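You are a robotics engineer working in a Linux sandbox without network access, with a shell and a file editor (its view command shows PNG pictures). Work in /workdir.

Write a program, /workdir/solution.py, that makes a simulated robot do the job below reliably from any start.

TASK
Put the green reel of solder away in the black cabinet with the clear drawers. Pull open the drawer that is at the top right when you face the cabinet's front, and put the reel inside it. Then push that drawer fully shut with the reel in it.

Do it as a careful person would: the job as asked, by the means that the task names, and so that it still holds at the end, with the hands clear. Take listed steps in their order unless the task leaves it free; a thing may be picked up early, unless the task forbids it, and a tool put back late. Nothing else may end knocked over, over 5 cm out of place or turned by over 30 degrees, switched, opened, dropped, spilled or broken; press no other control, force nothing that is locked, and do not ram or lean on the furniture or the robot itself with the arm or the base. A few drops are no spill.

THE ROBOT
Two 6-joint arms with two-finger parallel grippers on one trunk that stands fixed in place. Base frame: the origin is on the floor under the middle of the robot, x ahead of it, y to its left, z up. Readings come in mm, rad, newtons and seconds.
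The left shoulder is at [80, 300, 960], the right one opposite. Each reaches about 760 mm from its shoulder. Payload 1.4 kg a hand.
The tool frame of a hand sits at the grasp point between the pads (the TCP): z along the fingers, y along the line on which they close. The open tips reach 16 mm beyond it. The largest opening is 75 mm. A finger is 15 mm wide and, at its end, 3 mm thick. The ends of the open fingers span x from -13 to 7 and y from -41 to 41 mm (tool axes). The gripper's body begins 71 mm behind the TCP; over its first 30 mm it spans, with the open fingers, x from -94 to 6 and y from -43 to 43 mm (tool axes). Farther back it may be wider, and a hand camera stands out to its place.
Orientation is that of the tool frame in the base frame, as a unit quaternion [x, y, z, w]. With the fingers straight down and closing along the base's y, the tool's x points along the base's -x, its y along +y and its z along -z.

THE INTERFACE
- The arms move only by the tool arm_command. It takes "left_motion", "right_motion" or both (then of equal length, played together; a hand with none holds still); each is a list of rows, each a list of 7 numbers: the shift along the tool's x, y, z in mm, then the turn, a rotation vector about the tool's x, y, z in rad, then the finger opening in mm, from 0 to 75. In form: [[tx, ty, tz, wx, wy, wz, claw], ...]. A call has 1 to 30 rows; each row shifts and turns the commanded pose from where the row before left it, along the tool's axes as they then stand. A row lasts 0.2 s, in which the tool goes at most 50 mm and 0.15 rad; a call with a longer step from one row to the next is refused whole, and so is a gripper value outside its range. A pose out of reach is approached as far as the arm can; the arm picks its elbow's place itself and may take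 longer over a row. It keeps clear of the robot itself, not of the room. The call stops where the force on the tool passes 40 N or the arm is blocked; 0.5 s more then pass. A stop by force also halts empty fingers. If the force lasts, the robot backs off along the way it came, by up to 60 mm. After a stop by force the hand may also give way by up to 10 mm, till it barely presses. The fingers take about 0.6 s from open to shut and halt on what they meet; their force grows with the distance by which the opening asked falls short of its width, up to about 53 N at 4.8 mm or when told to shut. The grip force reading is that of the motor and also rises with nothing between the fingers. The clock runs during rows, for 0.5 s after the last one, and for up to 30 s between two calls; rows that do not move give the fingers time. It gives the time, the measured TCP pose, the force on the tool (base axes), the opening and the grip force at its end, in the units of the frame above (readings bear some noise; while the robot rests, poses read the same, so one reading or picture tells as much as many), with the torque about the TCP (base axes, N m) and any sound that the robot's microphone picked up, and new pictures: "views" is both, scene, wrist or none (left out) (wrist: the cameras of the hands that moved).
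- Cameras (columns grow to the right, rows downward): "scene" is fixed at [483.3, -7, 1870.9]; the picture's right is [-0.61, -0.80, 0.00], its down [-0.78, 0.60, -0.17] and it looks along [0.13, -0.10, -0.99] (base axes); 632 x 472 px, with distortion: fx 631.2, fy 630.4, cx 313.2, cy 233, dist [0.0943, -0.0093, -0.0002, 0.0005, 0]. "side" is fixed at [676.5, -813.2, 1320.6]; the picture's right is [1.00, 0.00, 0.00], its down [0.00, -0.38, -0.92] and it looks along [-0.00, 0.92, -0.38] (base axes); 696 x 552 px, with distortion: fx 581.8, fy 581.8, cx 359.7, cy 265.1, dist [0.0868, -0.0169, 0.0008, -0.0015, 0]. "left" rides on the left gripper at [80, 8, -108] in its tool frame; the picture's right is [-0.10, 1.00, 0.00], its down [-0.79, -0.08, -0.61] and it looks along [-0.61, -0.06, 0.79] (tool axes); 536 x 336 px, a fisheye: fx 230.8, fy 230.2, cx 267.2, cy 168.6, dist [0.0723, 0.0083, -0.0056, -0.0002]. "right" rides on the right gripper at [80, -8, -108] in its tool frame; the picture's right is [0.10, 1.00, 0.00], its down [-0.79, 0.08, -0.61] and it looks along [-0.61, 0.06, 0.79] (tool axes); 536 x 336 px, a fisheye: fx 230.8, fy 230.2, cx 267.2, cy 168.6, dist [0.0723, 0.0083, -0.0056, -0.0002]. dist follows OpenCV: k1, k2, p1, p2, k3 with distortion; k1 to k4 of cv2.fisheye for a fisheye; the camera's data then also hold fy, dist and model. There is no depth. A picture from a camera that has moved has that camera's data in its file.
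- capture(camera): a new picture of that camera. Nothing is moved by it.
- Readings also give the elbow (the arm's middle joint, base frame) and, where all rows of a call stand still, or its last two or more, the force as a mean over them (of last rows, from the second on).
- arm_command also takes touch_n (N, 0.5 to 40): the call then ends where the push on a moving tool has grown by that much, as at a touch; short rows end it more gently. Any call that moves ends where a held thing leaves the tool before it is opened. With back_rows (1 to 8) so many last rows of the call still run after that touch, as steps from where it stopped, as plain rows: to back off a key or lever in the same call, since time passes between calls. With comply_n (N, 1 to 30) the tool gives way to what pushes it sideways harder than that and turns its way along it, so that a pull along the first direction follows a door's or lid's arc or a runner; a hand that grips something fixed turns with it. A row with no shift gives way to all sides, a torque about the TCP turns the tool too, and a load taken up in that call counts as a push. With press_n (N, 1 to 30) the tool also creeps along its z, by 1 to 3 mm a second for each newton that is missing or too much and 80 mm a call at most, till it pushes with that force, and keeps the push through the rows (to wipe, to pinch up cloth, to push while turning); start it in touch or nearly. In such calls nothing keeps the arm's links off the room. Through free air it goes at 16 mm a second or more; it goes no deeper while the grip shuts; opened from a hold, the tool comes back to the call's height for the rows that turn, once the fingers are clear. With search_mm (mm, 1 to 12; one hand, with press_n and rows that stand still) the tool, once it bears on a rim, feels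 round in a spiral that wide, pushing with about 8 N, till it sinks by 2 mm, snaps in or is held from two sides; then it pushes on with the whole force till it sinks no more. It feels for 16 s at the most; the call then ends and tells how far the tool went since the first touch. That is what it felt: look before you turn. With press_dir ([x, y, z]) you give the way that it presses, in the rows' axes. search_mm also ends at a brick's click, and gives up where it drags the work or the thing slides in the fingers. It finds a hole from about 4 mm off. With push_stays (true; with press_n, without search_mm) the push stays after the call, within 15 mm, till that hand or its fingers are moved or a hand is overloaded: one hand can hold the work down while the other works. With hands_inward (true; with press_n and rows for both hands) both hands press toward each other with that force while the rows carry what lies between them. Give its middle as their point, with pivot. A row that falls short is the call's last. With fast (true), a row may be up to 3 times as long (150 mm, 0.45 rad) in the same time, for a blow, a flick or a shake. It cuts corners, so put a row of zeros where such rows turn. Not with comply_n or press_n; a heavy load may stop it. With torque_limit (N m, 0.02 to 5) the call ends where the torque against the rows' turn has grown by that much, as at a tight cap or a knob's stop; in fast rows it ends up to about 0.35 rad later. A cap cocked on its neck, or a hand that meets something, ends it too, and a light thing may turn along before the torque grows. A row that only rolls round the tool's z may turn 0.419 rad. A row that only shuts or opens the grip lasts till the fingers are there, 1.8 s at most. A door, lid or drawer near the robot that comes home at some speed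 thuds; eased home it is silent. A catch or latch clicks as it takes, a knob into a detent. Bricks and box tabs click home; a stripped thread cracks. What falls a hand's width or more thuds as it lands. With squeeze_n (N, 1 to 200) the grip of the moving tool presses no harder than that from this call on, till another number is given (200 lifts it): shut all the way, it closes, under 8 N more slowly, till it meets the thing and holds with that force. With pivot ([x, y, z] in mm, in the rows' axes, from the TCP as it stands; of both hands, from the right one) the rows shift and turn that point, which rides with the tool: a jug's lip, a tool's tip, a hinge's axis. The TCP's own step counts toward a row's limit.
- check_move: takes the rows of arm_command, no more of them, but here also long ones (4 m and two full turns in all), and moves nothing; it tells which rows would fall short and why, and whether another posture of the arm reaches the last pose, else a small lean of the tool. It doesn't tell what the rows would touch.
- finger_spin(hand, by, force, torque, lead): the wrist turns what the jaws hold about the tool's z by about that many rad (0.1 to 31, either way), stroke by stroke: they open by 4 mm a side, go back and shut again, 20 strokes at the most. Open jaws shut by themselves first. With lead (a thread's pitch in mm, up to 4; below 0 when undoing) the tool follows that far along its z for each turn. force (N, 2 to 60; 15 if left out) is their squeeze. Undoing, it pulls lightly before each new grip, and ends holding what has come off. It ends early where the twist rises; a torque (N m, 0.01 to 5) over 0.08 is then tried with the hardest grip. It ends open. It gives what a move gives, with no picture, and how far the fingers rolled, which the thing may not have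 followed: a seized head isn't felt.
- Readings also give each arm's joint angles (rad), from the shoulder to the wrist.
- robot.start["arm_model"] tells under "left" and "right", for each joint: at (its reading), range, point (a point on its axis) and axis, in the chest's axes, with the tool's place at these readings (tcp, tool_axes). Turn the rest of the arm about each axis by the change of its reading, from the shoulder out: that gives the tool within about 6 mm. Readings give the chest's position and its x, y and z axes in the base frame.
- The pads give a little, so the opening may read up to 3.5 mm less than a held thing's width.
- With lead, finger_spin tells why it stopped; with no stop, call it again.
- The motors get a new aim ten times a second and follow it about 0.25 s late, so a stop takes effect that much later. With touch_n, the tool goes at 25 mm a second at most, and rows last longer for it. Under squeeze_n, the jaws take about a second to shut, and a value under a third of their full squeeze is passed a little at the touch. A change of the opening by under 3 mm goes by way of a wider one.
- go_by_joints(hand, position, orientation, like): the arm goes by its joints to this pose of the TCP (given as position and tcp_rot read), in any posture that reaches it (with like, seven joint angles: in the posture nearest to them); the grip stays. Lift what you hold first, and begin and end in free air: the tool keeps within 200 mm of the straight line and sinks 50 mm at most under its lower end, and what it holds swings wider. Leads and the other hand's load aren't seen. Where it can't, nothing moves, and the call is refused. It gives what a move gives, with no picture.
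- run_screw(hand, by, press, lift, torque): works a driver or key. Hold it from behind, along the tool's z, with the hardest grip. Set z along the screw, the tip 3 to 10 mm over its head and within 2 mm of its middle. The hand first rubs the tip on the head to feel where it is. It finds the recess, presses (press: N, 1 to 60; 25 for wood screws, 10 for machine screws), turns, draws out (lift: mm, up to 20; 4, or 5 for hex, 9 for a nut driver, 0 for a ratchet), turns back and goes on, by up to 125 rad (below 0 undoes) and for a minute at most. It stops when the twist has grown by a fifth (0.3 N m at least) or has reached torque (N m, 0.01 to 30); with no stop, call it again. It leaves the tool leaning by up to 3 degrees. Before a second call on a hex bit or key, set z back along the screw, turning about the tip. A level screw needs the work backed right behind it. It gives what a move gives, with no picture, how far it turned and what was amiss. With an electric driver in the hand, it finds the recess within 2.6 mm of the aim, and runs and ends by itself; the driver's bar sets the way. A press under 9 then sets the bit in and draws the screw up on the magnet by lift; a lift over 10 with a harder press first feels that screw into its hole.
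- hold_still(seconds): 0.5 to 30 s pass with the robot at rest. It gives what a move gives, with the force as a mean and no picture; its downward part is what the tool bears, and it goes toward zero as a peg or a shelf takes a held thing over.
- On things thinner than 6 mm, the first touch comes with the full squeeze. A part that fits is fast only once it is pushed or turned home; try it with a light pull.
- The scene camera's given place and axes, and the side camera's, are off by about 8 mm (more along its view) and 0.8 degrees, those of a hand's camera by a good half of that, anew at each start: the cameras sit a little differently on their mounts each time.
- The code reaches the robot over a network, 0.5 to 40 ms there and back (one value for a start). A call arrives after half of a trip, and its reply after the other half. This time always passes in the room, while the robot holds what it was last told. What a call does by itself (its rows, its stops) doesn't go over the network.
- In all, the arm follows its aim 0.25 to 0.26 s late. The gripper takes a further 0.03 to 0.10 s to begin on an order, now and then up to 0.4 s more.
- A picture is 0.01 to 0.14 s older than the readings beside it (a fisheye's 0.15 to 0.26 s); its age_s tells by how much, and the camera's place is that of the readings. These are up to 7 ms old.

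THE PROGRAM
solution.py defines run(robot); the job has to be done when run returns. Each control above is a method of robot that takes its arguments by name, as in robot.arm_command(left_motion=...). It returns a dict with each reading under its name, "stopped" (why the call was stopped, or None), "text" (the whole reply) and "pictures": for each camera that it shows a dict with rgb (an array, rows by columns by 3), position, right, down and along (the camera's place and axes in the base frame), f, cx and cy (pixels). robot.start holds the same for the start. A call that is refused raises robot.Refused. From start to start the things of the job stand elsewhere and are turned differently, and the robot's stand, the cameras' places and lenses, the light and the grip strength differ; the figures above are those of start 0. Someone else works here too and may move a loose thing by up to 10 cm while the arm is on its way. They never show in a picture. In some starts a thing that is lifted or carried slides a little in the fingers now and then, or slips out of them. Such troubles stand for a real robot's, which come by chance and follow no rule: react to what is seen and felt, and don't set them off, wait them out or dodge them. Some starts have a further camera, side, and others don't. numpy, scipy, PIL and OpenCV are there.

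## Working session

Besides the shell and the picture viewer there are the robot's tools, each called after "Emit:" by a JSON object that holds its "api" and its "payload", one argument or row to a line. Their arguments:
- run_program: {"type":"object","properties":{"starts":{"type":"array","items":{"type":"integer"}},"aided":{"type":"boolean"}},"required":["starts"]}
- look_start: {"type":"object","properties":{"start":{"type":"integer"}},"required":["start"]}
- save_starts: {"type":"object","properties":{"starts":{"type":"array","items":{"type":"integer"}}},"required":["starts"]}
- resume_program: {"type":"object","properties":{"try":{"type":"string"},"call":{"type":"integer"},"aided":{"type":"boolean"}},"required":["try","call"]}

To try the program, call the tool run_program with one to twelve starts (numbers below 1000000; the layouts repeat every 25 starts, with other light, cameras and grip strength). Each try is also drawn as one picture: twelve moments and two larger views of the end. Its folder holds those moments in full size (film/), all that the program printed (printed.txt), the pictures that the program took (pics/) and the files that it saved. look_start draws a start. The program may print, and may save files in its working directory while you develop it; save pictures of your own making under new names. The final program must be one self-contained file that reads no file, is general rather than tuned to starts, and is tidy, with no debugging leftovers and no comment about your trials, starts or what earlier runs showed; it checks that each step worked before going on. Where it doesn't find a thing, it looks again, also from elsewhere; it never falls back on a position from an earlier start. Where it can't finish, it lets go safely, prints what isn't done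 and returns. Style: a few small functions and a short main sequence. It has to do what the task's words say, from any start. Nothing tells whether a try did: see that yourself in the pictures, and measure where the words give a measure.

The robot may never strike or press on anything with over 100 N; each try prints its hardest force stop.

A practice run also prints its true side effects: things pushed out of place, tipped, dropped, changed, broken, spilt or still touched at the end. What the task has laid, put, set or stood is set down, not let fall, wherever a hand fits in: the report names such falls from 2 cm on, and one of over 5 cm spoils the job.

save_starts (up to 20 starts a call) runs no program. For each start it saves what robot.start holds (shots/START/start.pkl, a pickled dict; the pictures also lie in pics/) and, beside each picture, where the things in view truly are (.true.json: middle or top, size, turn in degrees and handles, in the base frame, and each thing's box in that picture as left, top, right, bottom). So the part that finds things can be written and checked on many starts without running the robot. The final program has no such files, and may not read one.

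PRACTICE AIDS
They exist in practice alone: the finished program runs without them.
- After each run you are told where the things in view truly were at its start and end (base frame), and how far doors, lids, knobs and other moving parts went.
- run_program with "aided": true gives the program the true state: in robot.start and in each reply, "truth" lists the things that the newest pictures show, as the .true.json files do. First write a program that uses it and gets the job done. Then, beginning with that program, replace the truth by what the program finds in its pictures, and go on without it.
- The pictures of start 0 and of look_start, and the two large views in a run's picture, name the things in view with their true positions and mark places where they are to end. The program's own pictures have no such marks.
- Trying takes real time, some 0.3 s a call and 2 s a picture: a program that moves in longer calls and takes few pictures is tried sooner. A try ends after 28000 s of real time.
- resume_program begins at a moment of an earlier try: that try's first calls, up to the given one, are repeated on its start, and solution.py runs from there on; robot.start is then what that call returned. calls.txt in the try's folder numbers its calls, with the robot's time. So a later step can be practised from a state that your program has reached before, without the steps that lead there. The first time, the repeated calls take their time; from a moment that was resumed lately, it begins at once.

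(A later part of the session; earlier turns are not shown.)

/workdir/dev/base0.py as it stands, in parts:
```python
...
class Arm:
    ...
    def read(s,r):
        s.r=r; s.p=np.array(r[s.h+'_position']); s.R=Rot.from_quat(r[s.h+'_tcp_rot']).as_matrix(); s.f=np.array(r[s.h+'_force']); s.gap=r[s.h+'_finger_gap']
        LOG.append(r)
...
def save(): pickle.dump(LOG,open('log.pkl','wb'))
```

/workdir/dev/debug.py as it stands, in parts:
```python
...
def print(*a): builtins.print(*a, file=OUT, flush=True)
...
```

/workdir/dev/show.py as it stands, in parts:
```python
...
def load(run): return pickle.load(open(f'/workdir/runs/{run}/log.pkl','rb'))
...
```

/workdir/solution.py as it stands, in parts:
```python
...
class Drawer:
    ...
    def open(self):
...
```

Emit:
{"api": "run_program", "payload": {
  "starts": [3022,3005,3006,3008,3010,3009,3017,3026,3014,3019]
}}

```text
start 3022: the program ran to its end; ended at 213 s after 75 calls; force stops 0; side effects: none; picture: runs/057_start3022/film.png
truly, at the start (base frame, mm): top right small parts cabinet drawer middle [769.0, -165.0, 925.0], slid to 0.0 (shut 0.0, open 125.0); solder reel middle [554.0, -115.0, 754.0], turned 125.0 degrees; top right small parts cabinet drawer inside top [770.0, -166.0, 906.0], turned -135.0 degrees; used adapter board middle [403.0, 304.0, 744.0], turned -135.0 degrees; insulating tape middle [590.0, 244.0, 749.0], turned -135.0 degrees; pencil middle [580.0, 481.0, 744.0], turned -135.0 degrees; parts bin middle [559.0, 78.0, 802.0], turned -135.0 degrees; box of wood screws middle [668.0, -251.0, 766.0], turned -51.0 degrees; steel parts dish middle [721.0, 269.0, 761.0], turned -135.0 degrees; used adapter board middle [608.0, 49.0, 748.0], turned -149.0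 degrees; used adapter board middle [607.0, 1.0, 748.0], turned -127.0 degrees; middle right small parts cabinet drawer middle [769.0, -165.0, 848.0], slid to 0.0 (shut 0.0, open 125.0); bottom right small parts cabinet drawer middle [769.0, -165.0, 770.0], slid to 0.0 (shut 0.0, open 125.0); tester's TEST key middle [800.0, 412.0, 764.0], slid to -0.0 (shut 0.0, open 2.0); pliers middle [803.0, 156.0, 748.0], turned -126.0 degrees
truly, at the end (base frame, mm): top right small parts cabinet drawer middle [769.0, -165.0, 925.0], slid to -0.0 (shut 0.0, open 125.0); solder reel middle [776.0, -150.0, 920.0], turned 127.0 degrees; top right small parts cabinet drawer inside top [770.0, -166.0, 906.0], turned -135.0 degrees; used adapter board middle [403.0, 304.0, 744.0], turned -135.0 degrees; insulating tape middle [590.0, 244.0, 749.0], turned -135.0 degrees; pencil middle [580.0, 481.0, 744.0], turned -135.0 degrees; parts bin middle [559.0, 78.0, 802.0], turned -135.0 degrees; steel parts dish middle [721.0, 269.0, 761.0], turned -135.0 degrees; used adapter board middle [608.0, 49.0, 748.0], turned -149.0 degrees; used adapter board middle [607.0, 1.0, 748.0], turned -127.0 degrees; box of wood screws middle [668.0, -251.0, 766.0], turned -51.0 degrees; tester's TEST key middle [800.0, 412.0, 764.0], slid to -0.0 (shut 0.0, open 2.0); pliers middle [803.0, 156.0, 748.0], turned -126.0 degrees
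truly, parts that move: top right small parts cabinet drawer slides from 0 (shut) to 125 (open) mm: 0 at the start, 0 to 124.8 on the way, -0 at the end; middle right small parts cabinet drawer slides from 0 (shut) to 125 (open) mm: 0 at the start, 0 to 0 on the way, 0 at the end; bottom right small parts cabinet drawer slides from 0 (shut) to 125 (open) mm: 0 at the start, 0 to 0 on the way, 0 at the end; tester's TEST key slides from 0 (shut) to 2 (open) mm: -0 at the start, -0 to -0 on the way, -0 at the end; top third small parts cabinet drawer slides from 0 (shut) to 125 (open) mm: 0 at the start, 0 to 0 on the way, 0 at the end; middle third small parts cabinet drawer slides from 0 (shut) to 125 (open) mm: 0 at the start, 0 to 0 on the way, 0 at the end; top second small parts cabinet drawer slides from 0 (shut) to 125 (open) mm: 0 at the start, 0 to 0 on the way, 0 at the end; bottom third small parts cabinet drawer slides from 0 (shut) to 125 (open) mm: 0 at the start, 0 to 0 on the way, 0 at the end
Done: the reel is in the top right drawer, and the drawer is shut.

start 3005: the program ran to its end; ended at 235 s after 83 calls; force stops 1, the hardest at 40 N; side effects: none; picture: runs/057_start3005/film.png
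truly, at the start (base frame, mm): top right small parts cabinet drawer middle [860.0, -73.0, 925.0], slid to 0.0 (shut 0.0, open 125.0); solder reel middle [683.0, -193.0, 754.0], turned -164.0 degrees; top right small parts cabinet drawer inside top [862.0, -73.0, 906.0], turned -90.0 degrees; tester's TEST key middle [474.0, 357.0, 764.0], slid to -0.0 (shut 0.0, open 2.0); cell tester's contact clip middle [465.0, 383.0, 770.0], turned to -0.0 degrees (shut 0.0, open 100.0); cell tester middle [495.0, 380.0, 754.0], turned -96.0 degrees; pencil middle [270.0, 250.0, 744.0], turned -90.0 degrees; steel parts dish middle [520.0, 200.0, 761.0], turned -90.0 degrees; rechargeable cell middle [488.0, 475.0, 742.0], turned -66.0 degrees; rechargeable cell middle [529.0, 448.0, 742.0], turned -116.0 degrees; insulating tape middle [445.0, 90.0, 749.0], turned -90.0 degrees; small circuit board middle [450.0, 520.0, 744.0], turned -83.0 degrees; cross screwdriver middle [660.0, 330.0, 755.0], turned -6.0 degrees; cell charger's contact clip middle [600.0, 475.0, 770.0], turned to -0.0 degrees (shut 0.0, open 100.0); small circuit board middle [542.0, 518.0, 744.0], turned -89.0 degrees; parts bin middle [540.0, -50.0, 802.0], turned -90.0 degrees
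truly, at the end (base frame, mm): top right small parts cabinet drawer middle [860.0, -73.0, 925.0], slid to -0.0 (shut 0.0, open 125.0); solder reel middle [830.0, -68.0, 920.0], turned -166.0 degrees; top right small parts cabinet drawer inside top [862.0, -73.0, 906.0], turned -90.0 degrees; tester's TEST key middle [474.0, 357.0, 764.0], slid to -0.0 (shut 0.0, open 2.0); cell tester's contact clip middle [465.0, 383.0, 770.0], turned to -0.0 degrees (shut 0.0, open 100.0); cell tester middle [495.0, 380.0, 754.0], turned -96.0 degrees; pencil middle [270.0, 250.0, 744.0], turned -90.0 degrees; steel parts dish middle [520.0, 200.0, 761.0], turned -90.0 degrees; rechargeable cell middle [488.0, 475.0, 742.0], turned -66.0 degrees; rechargeable cell middle [529.0, 448.0, 742.0], turned -116.0 degrees; insulating tape middle [445.0, 90.0, 749.0], turned -90.0 degrees; small circuit board middle [450.0, 520.0, 744.0], turned -83.0 degrees; cross screwdriver middle [660.0, 330.0, 755.0], turned -6.0 degrees; cell charger's contact clip middle [600.0, 475.0, 770.0], turned to -0.0 degrees (shut 0.0, open 100.0); small circuit board middle [542.0, 518.0, 744.0], turned -89.0 degrees; pliers middle [658.0, 178.0, 748.0], turned -81.0 degrees
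truly, parts that move: top right small parts cabinet drawer slides from 0 (shut) to 125 (open) mm: 0 at the start, 0 to 124.8 on the way, -0 at the end; tester's TEST key slides from 0 (shut) to 2 (open) mm: -0 at the start, -0 to -0 on the way, -0 at the end; cell tester's contact clip turns from 0 (shut) to 100 (open) degrees: -0 at the start, -0 to -0 on the way, -0 at the end; cell charger's contact clip turns from 0 (shut) to 100 (open) degrees: -0 at the start, -0 to -0 on the way, -0 at the end; top third small parts cabinet drawer slides from 0 (shut) to 125 (open) mm: 0 at the start, 0 to 0 on the way, 0 at the end; middle right small parts cabinet drawer slides from 0 (shut) to 125 (open) mm: 0 at the start, 0 to 0 on the way, 0 at the end; middle third small parts cabinet drawer slides from 0 (shut) to 125 (open) mm: 0 at the start, 0 to 0 on the way, 0 at the end; bottom right small parts cabinet drawer slides from 0 (shut) to 125 (open) mm: 0 at the start, 0 to 0 on the way, 0 at the end
Done: the reel is in the top right drawer, and the drawer is shut.

start 3006: the program ran to its end; ended at 239 s after 83 calls; force stops 0; side effects: none; picture: runs/057_start3006/film.png
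truly, at the start (base frame, mm): top right small parts cabinet drawer middle [769.0, -165.0, 925.0], slid to 0.0 (shut 0.0, open 125.0); solder reel middle [540.0, -100.0, 754.0], turned 39.0 degrees; top right small parts cabinet drawer inside top [770.0, -166.0, 906.0], turned -135.0 degrees; used adapter board middle [403.0, 304.0, 744.0], turned -135.0 degrees; insulating tape middle [590.0, 244.0, 749.0], turned -135.0 degrees; pencil middle [580.0, 481.0, 744.0], turned -135.0 degrees; parts bin middle [559.0, 78.0, 802.0], turned -135.0 degrees; box of wood screws middle [668.0, -251.0, 766.0], turned -51.0 degrees; steel parts dish middle [721.0, 269.0, 761.0], turned -135.0 degrees; used adapter board middle [608.0, 49.0, 748.0], turned -149.0 degrees; used adapter board middle [607.0, 1.0, 748.0], turned -127.0 degrees; middle right small parts cabinet drawer middle [769.0, -165.0, 848.0], slid to 0.0 (shut 0.0, open 125.0); small circuit board middle [748.0, -144.0, 755.0], turned -128.0 degrees; bottom right small parts cabinet drawer middle [769.0, -165.0, 770.0], slid to 0.0 (shut 0.0, open 125.0); tester's TEST key middle [800.0, 412.0, 764.0], slid to -0.0 (shut 0.0, open 2.0); pliers middle [803.0, 156.0, 748.0], turned -126.0 degrees
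truly, at the end (base frame, mm): top right small parts cabinet drawer middle [769.0, -165.0, 925.0], slid to -0.0 (shut 0.0, open 125.0); solder reel middle [768.0, -155.0, 920.0], turned 57.0 degrees; top right small parts cabinet drawer inside top [770.0, -166.0, 906.0], turned -135.0 degrees; used adapter board middle [403.0, 304.0, 744.0], turned -135.0 degrees; insulating tape middle [590.0, 244.0, 749.0], turned -135.0 degrees; pencil middle [580.0, 481.0, 744.0], turned -135.0 degrees; parts bin middle [559.0, 78.0, 802.0], turned -135.0 degrees; steel parts dish middle [721.0, 269.0, 761.0], turned -135.0 degrees; used adapter board middle [608.0, 49.0, 748.0], turned -149.0 degrees; box of wood screws middle [668.0, -251.0, 766.0], turned -51.0 degrees; used adapter board middle [607.0, 1.0, 748.0], turned -127.0 degrees; tester's TEST key middle [800.0, 412.0, 764.0], slid to -0.0 (shut 0.0, open 2.0); middle right small parts cabinet drawer middle [769.0, -165.0, 848.0], slid to 0.0 (shut 0.0, open 125.0); pliers middle [803.0, 156.0, 748.0], turned -126.0 degrees
truly, parts that move: top right small parts cabinet drawer slides from 0 (shut) to 125 (open) mm: 0 at the start, 0 to 124.8 on the way, -0 at the end; middle right small parts cabinet drawer slides from 0 (shut) to 125 (open) mm: 0 at the start, 0 to 0 on the way, 0 at the end; bottom right small parts cabinet drawer slides from 0 (shut) to 125 (open) mm: 0 at the start, 0 to 0 on the way, 0 at the end; tester's TEST key slides from 0 (shut) to 2 (open) mm: -0 at the start, -0 to -0 on the way, -0 at the end; top third small parts cabinet drawer slides from 0 (shut) to 125 (open) mm: 0 at the start, 0 to 0 on the way, 0 at the end; middle third small parts cabinet drawer slides from 0 (shut) to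 125 (open) mm: 0 at the start, 0 to 0 on the way, 0 at the end; top second small parts cabinet drawer slides from 0 (shut) to 125 (open) mm: 0 at the start, 0 to 0 on the way, 0 at the end; bottom third small parts cabinet drawer slides from 0 (shut) to 125 (open) mm: 0 at the start, 0 to 0 on the way, 0 at the end
Done: the reel is in the top right drawer, and the drawer is shut.

start 3008: the program ran to its end; ended at 199 s after 71 calls; force stops 1, the hardest at 40 N; side effects: none; picture: runs/057_start3008/film.png
truly, at the start (base frame, mm): top right small parts cabinet drawer middle [860.0, -73.0, 925.0], slid to 0.0 (shut 0.0, open 125.0); solder reel middle [654.0, -191.0, 754.0], turned -37.0 degrees; top right small parts cabinet drawer inside top [862.0, -73.0, 906.0], turned -90.0 degrees; tester's TEST key middle [474.0, 357.0, 764.0], slid to -0.0 (shut 0.0, open 2.0); cell tester's contact clip middle [465.0, 383.0, 770.0], turned to -0.0 degrees (shut 0.0, open 100.0); cell tester middle [495.0, 380.0, 754.0], turned -96.0 degrees; pencil middle [270.0, 250.0, 744.0], turned -90.0 degrees; steel parts dish middle [520.0, 200.0, 761.0], turned -90.0 degrees; rechargeable cell middle [488.0, 475.0, 742.0], turned -66.0 degrees; rechargeable cell middle [529.0, 448.0, 742.0], turned -116.0 degrees; insulating tape middle [445.0, 90.0, 749.0], turned -90.0 degrees; small circuit board middle [450.0, 520.0, 744.0], turned -83.0 degrees; cross screwdriver middle [660.0, 330.0, 755.0], turned -6.0 degrees; cell charger's contact clip middle [600.0, 475.0, 770.0], turned to -0.0 degrees (shut 0.0, open 100.0); small circuit board middle [542.0, 518.0, 744.0], turned -89.0 degrees; pliers middle [658.0, 178.0, 748.0], turned -81.0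 degrees
truly, at the end (base frame, mm): top right small parts cabinet drawer middle [860.0, -73.0, 925.0], slid to -0.0 (shut 0.0, open 125.0); solder reel middle [845.0, -76.0, 920.0], turned -87.0 degrees; tester's TEST key middle [474.0, 357.0, 764.0], slid to -0.0 (shut 0.0, open 2.0); cell tester's contact clip middle [465.0, 383.0, 770.0], turned to -0.0 degrees (shut 0.0, open 100.0); cell tester middle [495.0, 380.0, 754.0], turned -96.0 degrees; pencil middle [270.0, 250.0, 744.0], turned -90.0 degrees; steel parts dish middle [520.0, 200.0, 761.0], turned -90.0 degrees; rechargeable cell middle [488.0, 475.0, 742.0], turned -66.0 degrees; rechargeable cell middle [529.0, 448.0, 742.0], turned -116.0 degrees; insulating tape middle [445.0, 90.0, 749.0], turned -90.0 degrees; small circuit board middle [450.0, 520.0, 744.0], turned -83.0 degrees; cross screwdriver middle [660.0, 330.0, 755.0], turned -6.0 degrees; cell charger's contact clip middle [600.0, 475.0, 770.0], turned to -0.0 degrees (shut 0.0, open 100.0); small circuit board middle [542.0, 518.0, 744.0], turned -89.0 degrees; pliers middle [658.0, 178.0, 748.0], turned -81.0 degrees; cell charger middle [641.0, 475.0, 757.0], turned -90.0 degrees
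truly, parts that move: top right small parts cabinet drawer slides from 0 (shut) to 125 (open) mm: 0 at the start, 0 to 124.8 on the way, -0 at the end; tester's TEST key slides from 0 (shut) to 2 (open) mm: -0 at the start, -0 to -0 on the way, -0 at the end; cell tester's contact clip turns from 0 (shut) to 100 (open) degrees: -0 at the start, -0 to -0 on the way, -0 at the end; cell charger's contact clip turns from 0 (shut) to 100 (open) degrees: -0 at the start, -0 to -0 on the way, -0 at the end; top third small parts cabinet drawer slides from 0 (shut) to 125 (open) mm: 0 at the start, 0 to 0 on the way, 0 at the end; middle right small parts cabinet drawer slides from 0 (shut) to 125 (open) mm: 0 at the start, 0 to 0 on the way, 0 at the end; middle third small parts cabinet drawer slides from 0 (shut) to 125 (open) mm: 0 at the start, 0 to 0 on the way, 0 at the end; bottom right small parts cabinet drawer slides from 0 (shut) to 125 (open) mm: 0 at the start, 0 to 0 on the way, 0 at the end
Done: the reel is in the top right drawer, and the drawer is shut.

start 3010: the program ran to its end; ended at 236 s after 83 calls; force stops 1, the hardest at 40 N; side effects: none; picture: runs/057_start3010/film.png
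truly, at the start (base frame, mm): top right small parts cabinet drawer middle [769.0, -165.0, 925.0], slid to 0.0 (shut 0.0, open 125.0); solder reel middle [571.0, -120.0, 754.0], turned 72.0 degrees; top right small parts cabinet drawer inside top [770.0, -166.0, 906.0], turned -135.0 degrees; used adapter board middle [403.0, 304.0, 744.0], turned -135.0 degrees; insulating tape middle [590.0, 244.0, 749.0], turned -135.0 degrees; parts bin middle [559.0, 78.0, 802.0], turned -135.0 degrees; pencil middle [580.0, 481.0, 744.0], turned -135.0 degrees; box of wood screws middle [668.0, -251.0, 766.0], turned -51.0 degrees; steel parts dish middle [721.0, 269.0, 761.0], turned -135.0 degrees; used adapter board middle [608.0, 49.0, 748.0], turned -149.0 degrees; used adapter board middle [607.0, 1.0, 748.0], turned -127.0 degrees; middle right small parts cabinet drawer middle [769.0, -165.0, 848.0], slid to 0.0 (shut 0.0, open 125.0); bottom right small parts cabinet drawer middle [769.0, -165.0, 770.0], slid to 0.0 (shut 0.0, open 125.0); pliers middle [803.0, 156.0, 748.0], turned -126.0 degrees
truly, at the end (base frame, mm): top right small parts cabinet drawer middle [769.0, -165.0, 925.0], slid to -0.0 (shut 0.0, open 125.0); solder reel middle [745.0, -166.0, 920.0], turned 76.0 degrees; top right small parts cabinet drawer inside top [770.0, -166.0, 906.0], turned -135.0 degrees; used adapter board middle [403.0, 304.0, 744.0], turned -135.0 degrees; insulating tape middle [590.0, 244.0, 749.0], turned -135.0 degrees; parts bin middle [559.0, 78.0, 802.0], turned -135.0 degrees; pencil middle [580.0, 481.0, 744.0], turned -135.0 degrees; steel parts dish middle [721.0, 269.0, 761.0], turned -135.0 degrees; used adapter board middle [608.0, 49.0, 748.0],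 turned -149.0 degrees; used adapter board middle [607.0, 1.0, 748.0], turned -127.0 degrees; box of wood screws middle [668.0, -251.0, 766.0], turned -51.0 degrees; pliers middle [803.0, 156.0, 748.0], turned -126.0 degrees
truly, parts that move: top right small parts cabinet drawer slides from 0 (shut) to 125 (open) mm: 0 at the start, 0 to 124.8 on the way, -0 at the end; middle right small parts cabinet drawer slides from 0 (shut) to 125 (open) mm: 0 at the start, 0 to 0 on the way, 0 at the end; bottom right small parts cabinet drawer slides from 0 (shut) to 125 (open) mm: 0 at the start, 0 to 0 on the way, 0 at the end; top third small parts cabinet drawer slides from 0 (shut) to 125 (open) mm: 0 at the start, 0 to 0 on the way, 0 at the end; middle third small parts cabinet drawer slides from 0 (shut) to 125 (open) mm: 0 at the start, 0 to 0 on the way, 0 at the end; top second small parts cabinet drawer slides from 0 (shut) to 125 (open) mm: 0 at the start, 0 to 0 on the way, 0 at the end; bottom third small parts cabinet drawer slides from 0 (shut) to 125 (open) mm: 0 at the start, 0 to 0 on the way, 0 at the end; middle second small parts cabinet drawer slides from 0 (shut) to 125 (open) mm: 0 at the start, 0 to 0 on the way, 0 at the end
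Done: the reel is in the top right drawer, and the drawer is shut.

start 3009: the program ran to its end; ended at 445 s after 155 calls; force stops 2, the hardest at 40 N; side effects: none; picture: runs/057_start3009/film.png
truly, at the start (base frame, mm): top right small parts cabinet drawer middle [860.0, -73.0, 925.0], slid to 0.0 (shut 0.0, open 125.0); solder reel middle [655.0, -182.0, 754.0], turned -106.0 degrees; top right small parts cabinet drawer inside top [862.0, -73.0, 906.0], turned -90.0 degrees; tester's TEST key middle [474.0, 357.0, 764.0], slid to -0.0 (shut 0.0, open 2.0); cell tester's contact clip middle [465.0, 383.0, 770.0], turned to -0.0 degrees (shut 0.0, open 100.0); cell tester middle [495.0, 380.0, 754.0], turned -96.0 degrees; pencil middle [270.0, 250.0, 744.0], turned -90.0 degrees; steel parts dish middle [520.0, 200.0, 761.0], turned -90.0 degrees; rechargeable cell middle [488.0, 475.0, 742.0], turned -66.0 degrees; rechargeable cell middle [529.0, 448.0, 742.0], turned -116.0 degrees; insulating tape middle [445.0, 90.0, 749.0], turned -90.0 degrees; small circuit board middle [450.0, 520.0, 744.0], turned -83.0 degrees; cross screwdriver middle [660.0, 330.0, 755.0], turned -6.0 degrees; cell charger's contact clip middle [600.0, 475.0, 770.0], turned to -0.0 degrees (shut 0.0, open 100.0); small circuit board middle [542.0, 518.0, 744.0], turned -89.0 degrees; parts bin middle [540.0, -50.0, 802.0], turned -90.0 degrees
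truly, at the end (base frame, mm): top right small parts cabinet drawer middle [860.0, -73.0, 925.0], slid to -0.0 (shut 0.0, open 125.0); solder reel middle [844.0, -71.0, 920.0], turned -157.0 degrees; tester's TEST key middle [474.0, 357.0, 764.0], slid to -0.0 (shut 0.0, open 2.0); cell tester's contact clip middle [465.0, 383.0, 770.0], turned to -0.0 degrees (shut 0.0, open 100.0); cell tester middle [495.0, 380.0, 754.0], turned -96.0 degrees; pencil middle [270.0, 250.0, 744.0], turned -90.0 degrees; steel parts dish middle [520.0, 200.0, 761.0], turned -90.0 degrees; rechargeable cell middle [488.0, 475.0, 742.0], turned -66.0 degrees; rechargeable cell middle [529.0, 448.0, 742.0], turned -116.0 degrees; insulating tape middle [445.0, 90.0, 749.0], turned -90.0 degrees; small circuit board middle [450.0, 520.0, 744.0], turned -83.0 degrees; cross screwdriver middle [660.0, 330.0, 755.0], turned -6.0 degrees; cell charger's contact clip middle [600.0, 475.0, 770.0], turned to -0.0 degrees (shut 0.0, open 100.0); small circuit board middle [542.0, 518.0, 744.0], turned -89.0 degrees; pliers middle [658.0, 178.0, 748.0], turned -81.0 degrees; cell charger middle [641.0, 475.0, 757.0], turned -90.0 degrees
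truly, parts that move: top right small parts cabinet drawer slides from 0 (shut) to 125 (open) mm: 0 at the start, 0 to 124.8 on the way, -0 at the end; tester's TEST key slides from 0 (shut) to 2 (open) mm: -0 at the start, -0 to -0 on the way, -0 at the end; cell tester's contact clip turns from 0 (shut) to 100 (open) degrees: -0 at the start, -0 to -0 on the way, -0 at the end; cell charger's contact clip turns from 0 (shut) to 100 (open) degrees: -0 at the start, -0 to -0 on the way, -0 at the end; top third small parts cabinet drawer slides from 0 (shut) to 125 (open) mm: 0 at the start, 0 to 0 on the way, 0 at the end; middle right small parts cabinet drawer slides from 0 (shut) to 125 (open) mm: 0 at the start, 0 to 0 on the way, 0 at the end; middle third small parts cabinet drawer slides from 0 (shut) to 125 (open) mm: 0 at the start, 0 to 0 on the way, 0 at the end; bottom right small parts cabinet drawer slides from 0 (shut) to 125 (open) mm: 0 at the start, 0 to 0 on the way, 0 at the end
Done: the reel is in the top right drawer, and the drawer is shut.

start 3017: the program ran to its end; ended at 250 s after 88 calls; force stops 0; side effects: none; picture: runs/057_start3017/film.png
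truly, at the start (base frame, mm): top right small parts cabinet drawer middle [769.0, -165.0, 925.0], slid to 0.0 (shut 0.0, open 125.0); solder reel middle [559.0, -111.0, 754.0], turned -104.0 degrees; top right small parts cabinet drawer inside top [770.0, -166.0, 906.0], turned -135.0 degrees; used adapter board middle [403.0, 304.0, 744.0], turned -135.0 degrees; insulating tape middle [590.0, 244.0, 749.0], turned -135.0 degrees; parts bin middle [559.0, 78.0, 802.0], turned -135.0 degrees; pencil middle [580.0, 481.0, 744.0], turned -135.0 degrees; box of wood screws middle [668.0, -251.0, 766.0], turned -51.0 degrees; steel parts dish middle [721.0, 269.0, 761.0], turned -135.0 degrees; used adapter board middle [608.0, 49.0, 748.0], turned -149.0 degrees; used adapter board middle [607.0, 1.0, 748.0], turned -127.0 degrees; middle right small parts cabinet drawer middle [769.0, -165.0, 848.0], slid to 0.0 (shut 0.0, open 125.0); bottom right small parts cabinet drawer middle [769.0, -165.0, 770.0], slid to 0.0 (shut 0.0, open 125.0); pliers middle [803.0, 156.0, 748.0], turned -126.0 degrees
truly, at the end (base frame, mm): top right small parts cabinet drawer middle [769.0, -165.0, 925.0], slid to -0.0 (shut 0.0, open 125.0); solder reel middle [771.0, -152.0, 920.0], turned -124.0 degrees; top right small parts cabinet drawer inside top [770.0, -166.0, 906.0], turned -135.0 degrees; used adapter board middle [403.0, 304.0, 744.0], turned -135.0 degrees; insulating tape middle [590.0, 244.0, 749.0], turned -135.0 degrees; parts bin middle [559.0, 78.0, 802.0], turned -135.0 degrees; pencil middle [580.0, 481.0, 744.0], turned -135.0 degrees; steel parts dish middle [721.0, 269.0, 761.0], turned -135.0 degrees; used adapter board middle [608.0, 49.0, 748.0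], turned -149.0 degrees; box of wood screws middle [668.0, -251.0, 766.0], turned -51.0 degrees; used adapter board middle [607.0, 1.0, 748.0], turned -127.0 degrees; pliers middle [803.0, 156.0, 748.0], turned -126.0 degrees; middle right small parts cabinet drawer middle [769.0, -165.0, 848.0], slid to 0.0 (shut 0.0, open 125.0)
truly, parts that move: top right small parts cabinet drawer slides from 0 (shut) to 125 (open) mm: 0 at the start, 0 to 124.8 on the way, -0 at the end; middle right small parts cabinet drawer slides from 0 (shut) to 125 (open) mm: 0 at the start, 0 to 0 on the way, 0 at the end; bottom right small parts cabinet drawer slides from 0 (shut) to 125 (open) mm: 0 at the start, 0 to 0 on the way, 0 at the end; top third small parts cabinet drawer slides from 0 (shut) to 125 (open) mm: 0 at the start, 0 to 0 on the way, 0 at the end; middle third small parts cabinet drawer slides from 0 (shut) to 125 (open) mm: 0 at the start, 0 to 0 on the way, 0 at the end; top second small parts cabinet drawer slides from 0 (shut) to 125 (open) mm: 0 at the start, 0 to 0 on the way, 0 at the end; bottom third small parts cabinet drawer slides from 0 (shut) to 125 (open) mm: 0 at the start, 0 to 0 on the way, 0 at the end; middle second small parts cabinet drawer slides from 0 (shut) to 125 (open) mm: 0 at the start, 0 to 0 on the way, 0 at the end
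Done: the reel is in the top right drawer, and the drawer is shut.

start 3026: the program ran to its end; ended at 211 s after 73 calls; force stops 0; side effects: none; picture: runs/057_start3026/film.png
truly, at the start (base frame, mm): top right small parts cabinet drawer middle [860.0, -173.0, 925.0], slid to 0.0 (shut 0.0, open 125.0); solder reel middle [684.0, -280.0, 754.0], turned 153.0 degrees; cell tester's contact clip middle [465.0, 283.0, 770.0], turned to -0.0 degrees (shut 0.0, open 100.0); tester's TEST key middle [474.0, 257.0, 764.0], slid to -0.0 (shut 0.0, open 2.0); cell tester middle [495.0, 280.0, 754.0], turned -96.0 degrees; rechargeable cell middle [488.0, 375.0, 742.0], turned -66.0 degrees; small circuit board middle [450.0, 420.0, 744.0], turned -83.0 degrees; rechargeable cell middle [529.0, 348.0, 742.0], turned -116.0 degrees; small circuit board middle [542.0, 418.0, 744.0], turned -89.0 degrees; parts bin middle [540.0, -150.0, 802.0], turned -90.0 degrees; pencil middle [270.0, 150.0, 744.0], turned -90.0 degrees; cell charger's contact clip middle [600.0, 375.0, 770.0], turned to -0.0 degrees (shut 0.0, open 100.0); steel parts dish middle [520.0, 100.0, 761.0], turned -90.0 degrees; used adapter board middle [270.0, -100.0, 744.0], turned -90.0 degrees; cell charger middle [641.0, 375.0, 757.0], turned -90.0 degrees; used adapter board middle [595.0, -135.0, 748.0], turned -104.0 degrees
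truly, at the end (base frame, mm): top right small parts cabinet drawer middle [860.0, -173.0, 925.0], slid to -0.0 (shut 0.0, open 125.0); solder reel middle [837.0, -171.0, 920.0], turned 109.0 degrees; top right small parts cabinet drawer inside top [862.0, -173.0, 906.0], turned -90.0 degrees; cell tester's contact clip middle [465.0, 283.0, 770.0], turned to -0.0 degrees (shut 0.0, open 100.0); tester's TEST key middle [474.0, 257.0, 764.0], slid to -0.0 (shut 0.0, open 2.0); cell tester middle [495.0, 280.0, 754.0], turned -96.0 degrees; rechargeable cell middle [488.0, 375.0, 742.0], turned -66.0 degrees; small circuit board middle [450.0, 420.0, 744.0], turned -83.0 degrees; rechargeable cell middle [529.0, 348.0, 742.0], turned -116.0 degrees; small circuit board middle [542.0, 418.0, 744.0], turned -89.0 degrees; pencil middle [270.0, 150.0, 744.0], turned -90.0 degrees; cell charger's contact clip middle [600.0, 375.0, 770.0], turned to -0.0 degrees (shut 0.0, open 100.0); steel parts dish middle [520.0, 100.0, 761.0], turned -90.0 degrees; cell charger middle [641.0, 375.0, 757.0], turned -90.0 degrees; cross screwdriver middle [660.0, 230.0, 755.0], turned -6.0 degrees; reflow plate's knob middle [645.0, 482.0, 765.0], turned to 0.0 degrees (shut 0.0, open 120.0)
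truly, parts that move: top right small parts cabinet drawer slides from 0 (shut) to 125 (open) mm: 0 at the start, 0 to 124.8 on the way, -0 at the end; cell tester's contact clip turns from 0 (shut) to 100 (open) degrees: -0 at the start, -0 to -0 on the way, -0 at the end; tester's TEST key slides from 0 (shut) to 2 (open) mm: -0 at the start, -0 to -0 on the way, -0 at the end; cell charger's contact clip turns from 0 (shut) to 100 (open) degrees: -0 at the start, -0 to -0 on the way, -0 at the end; reflow plate's knob turns from 0 (shut) to 120 (open) degrees: 0 at the start, 0 to 0 on the way, 0 at the end; top third small parts cabinet drawer slides from 0 (shut) to 125 (open) mm: 0 at the start, 0 to 0 on the way, 0 at the end; middle right small parts cabinet drawer slides from 0 (shut) to 125 (open) mm: 0 at the start, 0 to 0 on the way, 0 at the end; middle third small parts cabinet drawer slides from 0 (shut) to 125 (open) mm: 0 at the start, 0 to 0 on the way, 0 at the end
Done: the reel is in the top right drawer, and the drawer is shut.

start 3014: the program ran to its end; ended at 199 s after 71 calls; force stops 0; side effects: none; picture: runs/057_start3014/film.png
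truly, at the start (base frame, mm): top right small parts cabinet drawer middle [860.0, -73.0, 925.0], slid to 0.0 (shut 0.0, open 125.0); solder reel middle [680.0, -193.0, 754.0], turned 86.0 degrees; top right small parts cabinet drawer inside top [862.0, -73.0, 906.0], turned -90.0 degrees; tester's TEST key middle [474.0, 357.0, 764.0], slid to -0.0 (shut 0.0, open 2.0); cell tester's contact clip middle [465.0, 383.0, 770.0], turned to -0.0 degrees (shut 0.0, open 100.0); cell tester middle [495.0, 380.0, 754.0], turned -96.0 degrees; pencil middle [270.0, 250.0, 744.0], turned -90.0 degrees; steel parts dish middle [520.0, 200.0, 761.0], turned -90.0 degrees; rechargeable cell middle [488.0, 475.0, 742.0], turned -66.0 degrees; rechargeable cell middle [529.0, 448.0, 742.0], turned -116.0 degrees; insulating tape middle [445.0, 90.0, 749.0], turned -90.0 degrees; small circuit board middle [450.0, 520.0, 744.0], turned -83.0 degrees; cross screwdriver middle [660.0, 330.0, 755.0], turned -6.0 degrees; cell charger's contact clip middle [600.0, 475.0, 770.0], turned to -0.0 degrees (shut 0.0, open 100.0); small circuit board middle [542.0, 518.0, 744.0], turned -89.0 degrees; parts bin middle [540.0, -50.0, 802.0], turned -90.0 degrees
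truly, at the end (base frame, mm): top right small parts cabinet drawer middle [860.0, -73.0, 925.0], slid to -0.0 (shut 0.0, open 125.0); solder reel middle [828.0, -73.0, 920.0], turned 36.0 degrees; top right small parts cabinet drawer inside top [862.0, -73.0, 906.0], turned -90.0 degrees; tester's TEST key middle [474.0, 357.0, 764.0], slid to -0.0 (shut 0.0, open 2.0); cell tester's contact clip middle [465.0, 383.0, 770.0], turned to -0.0 degrees (shut 0.0, open 100.0); cell tester middle [495.0, 380.0, 754.0], turned -96.0 degrees; pencil middle [270.0, 250.0, 744.0], turned -90.0 degrees; steel parts dish middle [520.0, 200.0, 761.0], turned -90.0 degrees; rechargeable cell middle [488.0, 475.0, 742.0], turned -66.0 degrees; rechargeable cell middle [529.0, 448.0, 742.0], turned -116.0 degrees; insulating tape middle [445.0, 90.0, 749.0], turned -90.0 degrees; small circuit board middle [450.0, 520.0, 744.0], turned -83.0 degrees; cross screwdriver middle [660.0, 330.0, 755.0], turned -6.0 degrees; cell charger's contact clip middle [600.0, 475.0, 770.0], turned to -0.0 degrees (shut 0.0, open 100.0); small circuit board middle [542.0, 518.0, 744.0], turned -89.0 degrees; pliers middle [658.0, 178.0, 748.0], turned -81.0 degrees
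truly, parts that move: top right small parts cabinet drawer slides from 0 (shut) to 125 (open) mm: 0 at the start, 0 to 124.8 on the way, -0 at the end; tester's TEST key slides from 0 (shut) to 2 (open) mm: -0 at the start, -0 to -0 on the way, -0 at the end; cell tester's contact clip turns from 0 (shut) to 100 (open) degrees: -0 at the start, -0 to -0 on the way, -0 at the end; cell charger's contact clip turns from 0 (shut) to 100 (open) degrees: -0 at the start, -0 to -0 on the way, -0 at the end; top third small parts cabinet drawer slides from 0 (shut) to 125 (open) mm: 0 at the start, 0 to 0 on the way, 0 at the end; middle right small parts cabinet drawer slides from 0 (shut) to 125 (open) mm: 0 at the start, 0 to 0 on the way, 0 at the end; middle third small parts cabinet drawer slides from 0 (shut) to 125 (open) mm: 0 at the start, 0 to 0 on the way, 0 at the end; bottom right small parts cabinet drawer slides from 0 (shut) to 125 (open) mm: 0 at the start, 0 to 0 on the way, 0 at the end
Done: the reel is in the top right drawer, and the drawer is shut.

start 3019: the program ran to its end; ended at 213 s after 74 calls; force stops 0; side effects: none; picture: runs/057_start3019/film.png
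truly, at the start (base frame, mm): top right small parts cabinet drawer middle [769.0, -165.0, 925.0], slid to 0.0 (shut 0.0, open 125.0); solder reel middle [566.0, -125.0, 754.0], turned 147.0 degrees; top right small parts cabinet drawer inside top [770.0, -166.0, 906.0], turned -135.0 degrees; used adapter board middle [403.0, 304.0, 744.0], turned -135.0 degrees; insulating tape middle [590.0, 244.0, 749.0], turned -135.0 degrees; pencil middle [580.0, 481.0, 744.0], turned -135.0 degrees; parts bin middle [559.0, 78.0, 802.0], turned -135.0 degrees; box of wood screws middle [668.0, -251.0, 766.0], turned -51.0 degrees; steel parts dish middle [721.0, 269.0, 761.0], turned -135.0 degrees; used adapter board middle [608.0, 49.0, 748.0], turned -149.0 degrees; used adapter board middle [607.0, 1.0, 748.0], turned -127.0 degrees; middle right small parts cabinet drawer middle [769.0, -165.0, 848.0], slid to 0.0 (shut 0.0, open 125.0); bottom right small parts cabinet drawer middle [769.0, -165.0, 770.0], slid to 0.0 (shut 0.0, open 125.0); pliers middle [803.0, 156.0, 748.0], turned -126.0 degrees
truly, at the end (base frame, mm): top right small parts cabinet drawer middle [769.0, -165.0, 925.0], slid to -0.0 (shut 0.0, open 125.0); solder reel middle [778.0, -150.0, 920.0], turned 142.0 degrees; top right small parts cabinet drawer inside top [770.0, -166.0, 906.0], turned -135.0 degrees; used adapter board middle [403.0, 304.0, 744.0], turned -135.0 degrees; insulating tape middle [590.0, 244.0, 749.0], turned -135.0 degrees; parts bin middle [559.0, 78.0, 802.0], turned -135.0 degrees; steel parts dish middle [721.0, 269.0, 761.0], turned -135.0 degrees; used adapter board middle [608.0, 49.0, 748.0], turned -149.0 degrees; box of wood screws middle [668.0, -251.0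, 766.0], turned -51.0 degrees; used adapter board middle [607.0, 1.0, 748.0], turned -127.0 degrees; middle right small parts cabinet drawer middle [769.0, -165.0, 848.0], slid to 0.0 (shut 0.0, open 125.0); pliers middle [803.0, 156.0, 748.0], turned -126.0 degrees
truly, parts that move: top right small parts cabinet drawer slides from 0 (shut) to 125 (open) mm: 0 at the start, 0 to 124.8 on the way, -0 at the end; middle right small parts cabinet drawer slides from 0 (shut) to 125 (open) mm: 0 at the start, 0 to 0 on the way, 0 at the end; bottom right small parts cabinet drawer slides from 0 (shut) to 125 (open) mm: 0 at the start, 0 to 0 on the way, 0 at the end; top third small parts cabinet drawer slides from 0 (shut) to 125 (open) mm: 0 at the start, 0 to 0 on the way, 0 at the end; middle third small parts cabinet drawer slides from 0 (shut) to 125 (open) mm: 0 at the start, 0 to 0 on the way, 0 at the end; top second small parts cabinet drawer slides from 0 (shut) to 125 (open) mm: 0 at the start, 0 to 0 on the way, 0 at the end; bottom third small parts cabinet drawer slides from 0 (shut) to 125 (open) mm: 0 at the start, 0 to 0 on the way, 0 at the end; middle second small parts cabinet drawer slides from 0 (shut) to 125 (open) mm: 0 at the start, 0 to 0 on the way, 0 at the end
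Done: the reel is in the top right drawer, and the drawer is shut.
```

```bash
cd /workdir; cmp solution.py dev/final_057.py && cmp solution.py runs/057_start3009/solution.py && echo "solution.py is the tested build"; python3 - <<'E'
import glob,json,numpy as np
from PIL import Image, ImageDraw
import cv2
exec(open('dev/main.py').read())
rows=[]
for d in sorted(glob.glob('runs/057_*')):
    fs=sorted(glob.glob(d+'/pics/*_scene.png'))[1:]
    seq=''.join('C' if 'capture' in l else 'a' for l in open(d+'/calls.txt'))
    print(d[-4:],len(fs),'scene pictures;',' '.join(str(len(x)) for x in seq.split('C')))
    if d[-4:] in ('3005','3006','3010','3009','3017'):
        ims=[]
        j=json.load(open(fs[0][:-4]+'.json'))
        c=j if 'position' in j else list(j.values())[0]
        P=np.array([640,-110,830]) if d[-4:] in('3006','3010','3017') else np.array([710,-130,830])
        q=(P-np.array(c['position']))@np.array([c['right'],c['down'],c['along']]).T
        f=c.get('f',c.get('fx')); u,v=(q[:2]/q[2]*f+[c['cx'],c['cy']]).astype(int)
        for x in fs:
            ims.append(np.array(Image.open(x).convert('RGB').crop((u-100,v-100,u+100,v+100)).resize((170,170))))
        rows.append((d[-4:],ims))
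W=Image.new('RGB',(170*max(len(r[1]) for r in rows),170*len(rows)))
for i,(n,ims) in enumerate(rows):
    for k,im in enumerate(ims): W.paste(Image.fromarray(im),(170*k,170*i))
    ImageDraw.Draw(W).text((3,170*i+3),n,fill=(255,0,0))
W.save('pics/z.png')
E
```

```text
solution.py is the tested build
3005 6 scene pictures; 1 1 1 3 19 2 1 4 2 1 1 1 3 13 15 0
3006 6 scene pictures; 1 1 1 3 19 2 1 4 2 1 1 1 3 14 14 0
3008 5 scene pictures; 1 1 1 3 18 2 1 1 1 3 13 14 0
3009 11 scene pictures; 1 1 1 3 19 2 1 4 15 1 3 1 1 6 3 19 2 1 1 1 5 2 1 1 1 3 13 15 0
3010 6 scene pictures; 1 1 1 3 20 2 1 1 1 5 2 1 1 1 3 8 14 0
3014 5 scene pictures; 1 1 1 3 17 2 1 1 1 3 13 15 0
3017 6 scene pictures; 1 1 1 3 19 2 1 1 1 5 2 1 1 1 3 14 14 0
3019 5 scene pictures; 1 1 1 3 18 2 1 1 1 3 16 14 0
3022 5 scene pictures; 1 1 1 3 19 2 1 1 1 3 16 14 0
3026 5 scene pictures; 1 1 1 3 19 2 1 1 1 3 15 13 0
```

View /workdir/pics/z.png

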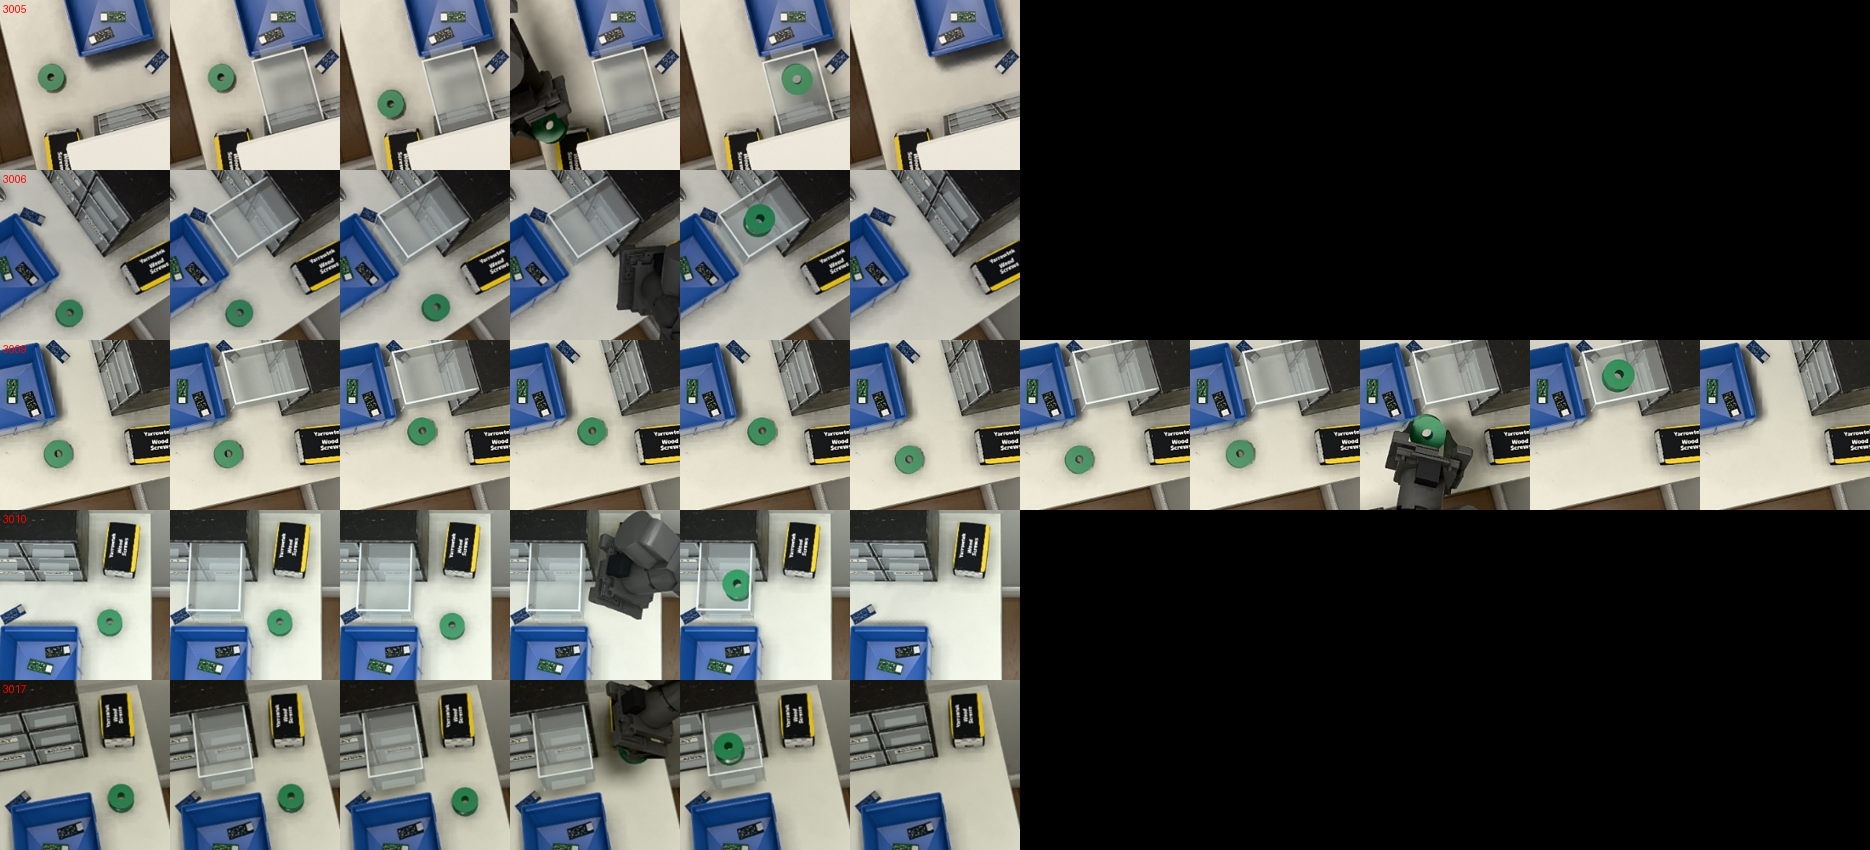

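```bash
cd /workdir; python3 - <<'E'
import re
for n in ('3009','3010','3017','3019'):
    L=[l.split() for l in open(f'runs/057_start{n}/calls.txt')]
    seq=''.join('C' if l[3]=='capture' else 'a' for l in L); t=[float(l[1]) for l in L]
    for m in re.finditer('aaCaCaCaC(a+)C',seq):
        i,j=m.span(1); print(n,'calls',i+1,'-',j,'last',[round(t[k]-t[k-1],1) for k in range(i,j)])
E
grep -c . runs/057_start3010/calls.txt; python3 - <<'E'
import glob
from PIL import Image
W=Image.new('RGB',(5*316,2*236))
for k,d in enumerate(sorted(glob.glob('/workdir/runs/057_*'))):
    W.paste(Image.open(sorted(glob.glob(d+'/pics/*_scene.png'))[-1]).convert('RGB').resize((316,236)),(316*(k%5),236*(k//5)))
W.save('/workdir/pics/z.png')
E
```

```text
3009 calls 107 - 111 last [2.4, 4.7, 2.1, 4.8, 6.3]
3009 calls 122 - 124 last [2.4, 4.5, 5.0]
3010 calls 41 - 45 last [2.4, 3.5, 3.2, 4.6, 6.0]
3010 calls 56 - 58 last [2.6, 4.5, 4.6]
3017 calls 40 - 44 last [2.6, 3.5, 3.2, 4.6, 6.0]
3017 calls 55 - 57 last [2.6, 4.4, 4.7]
3019 calls 39 - 41 last [2.6, 4.4, 4.7]
83
```

View /workdir/pics/z.png

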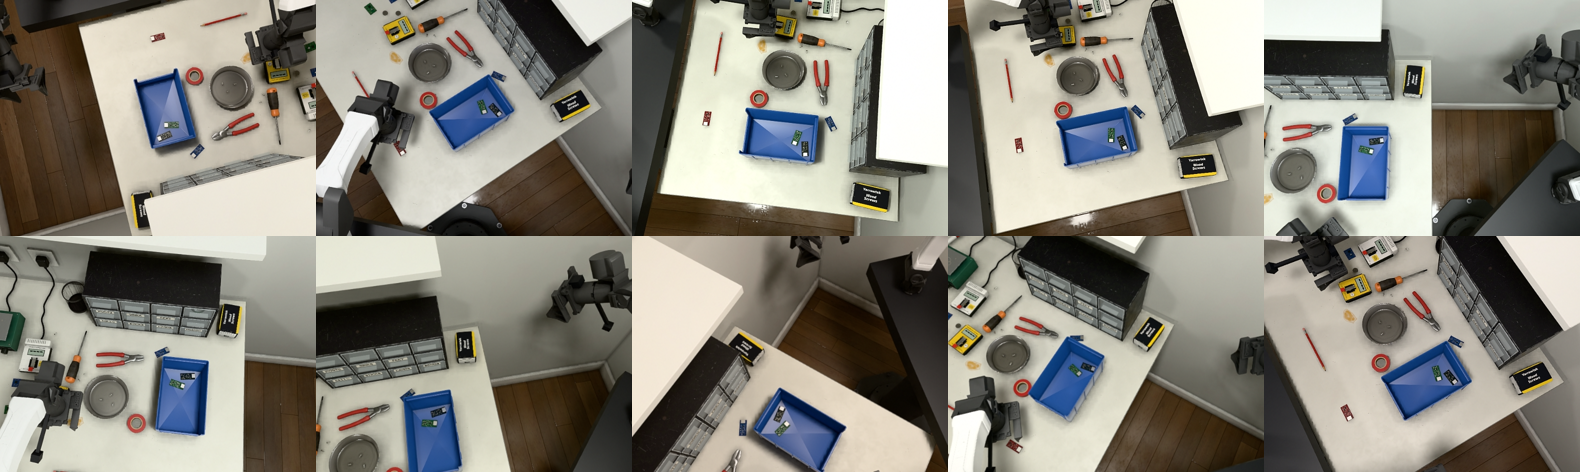

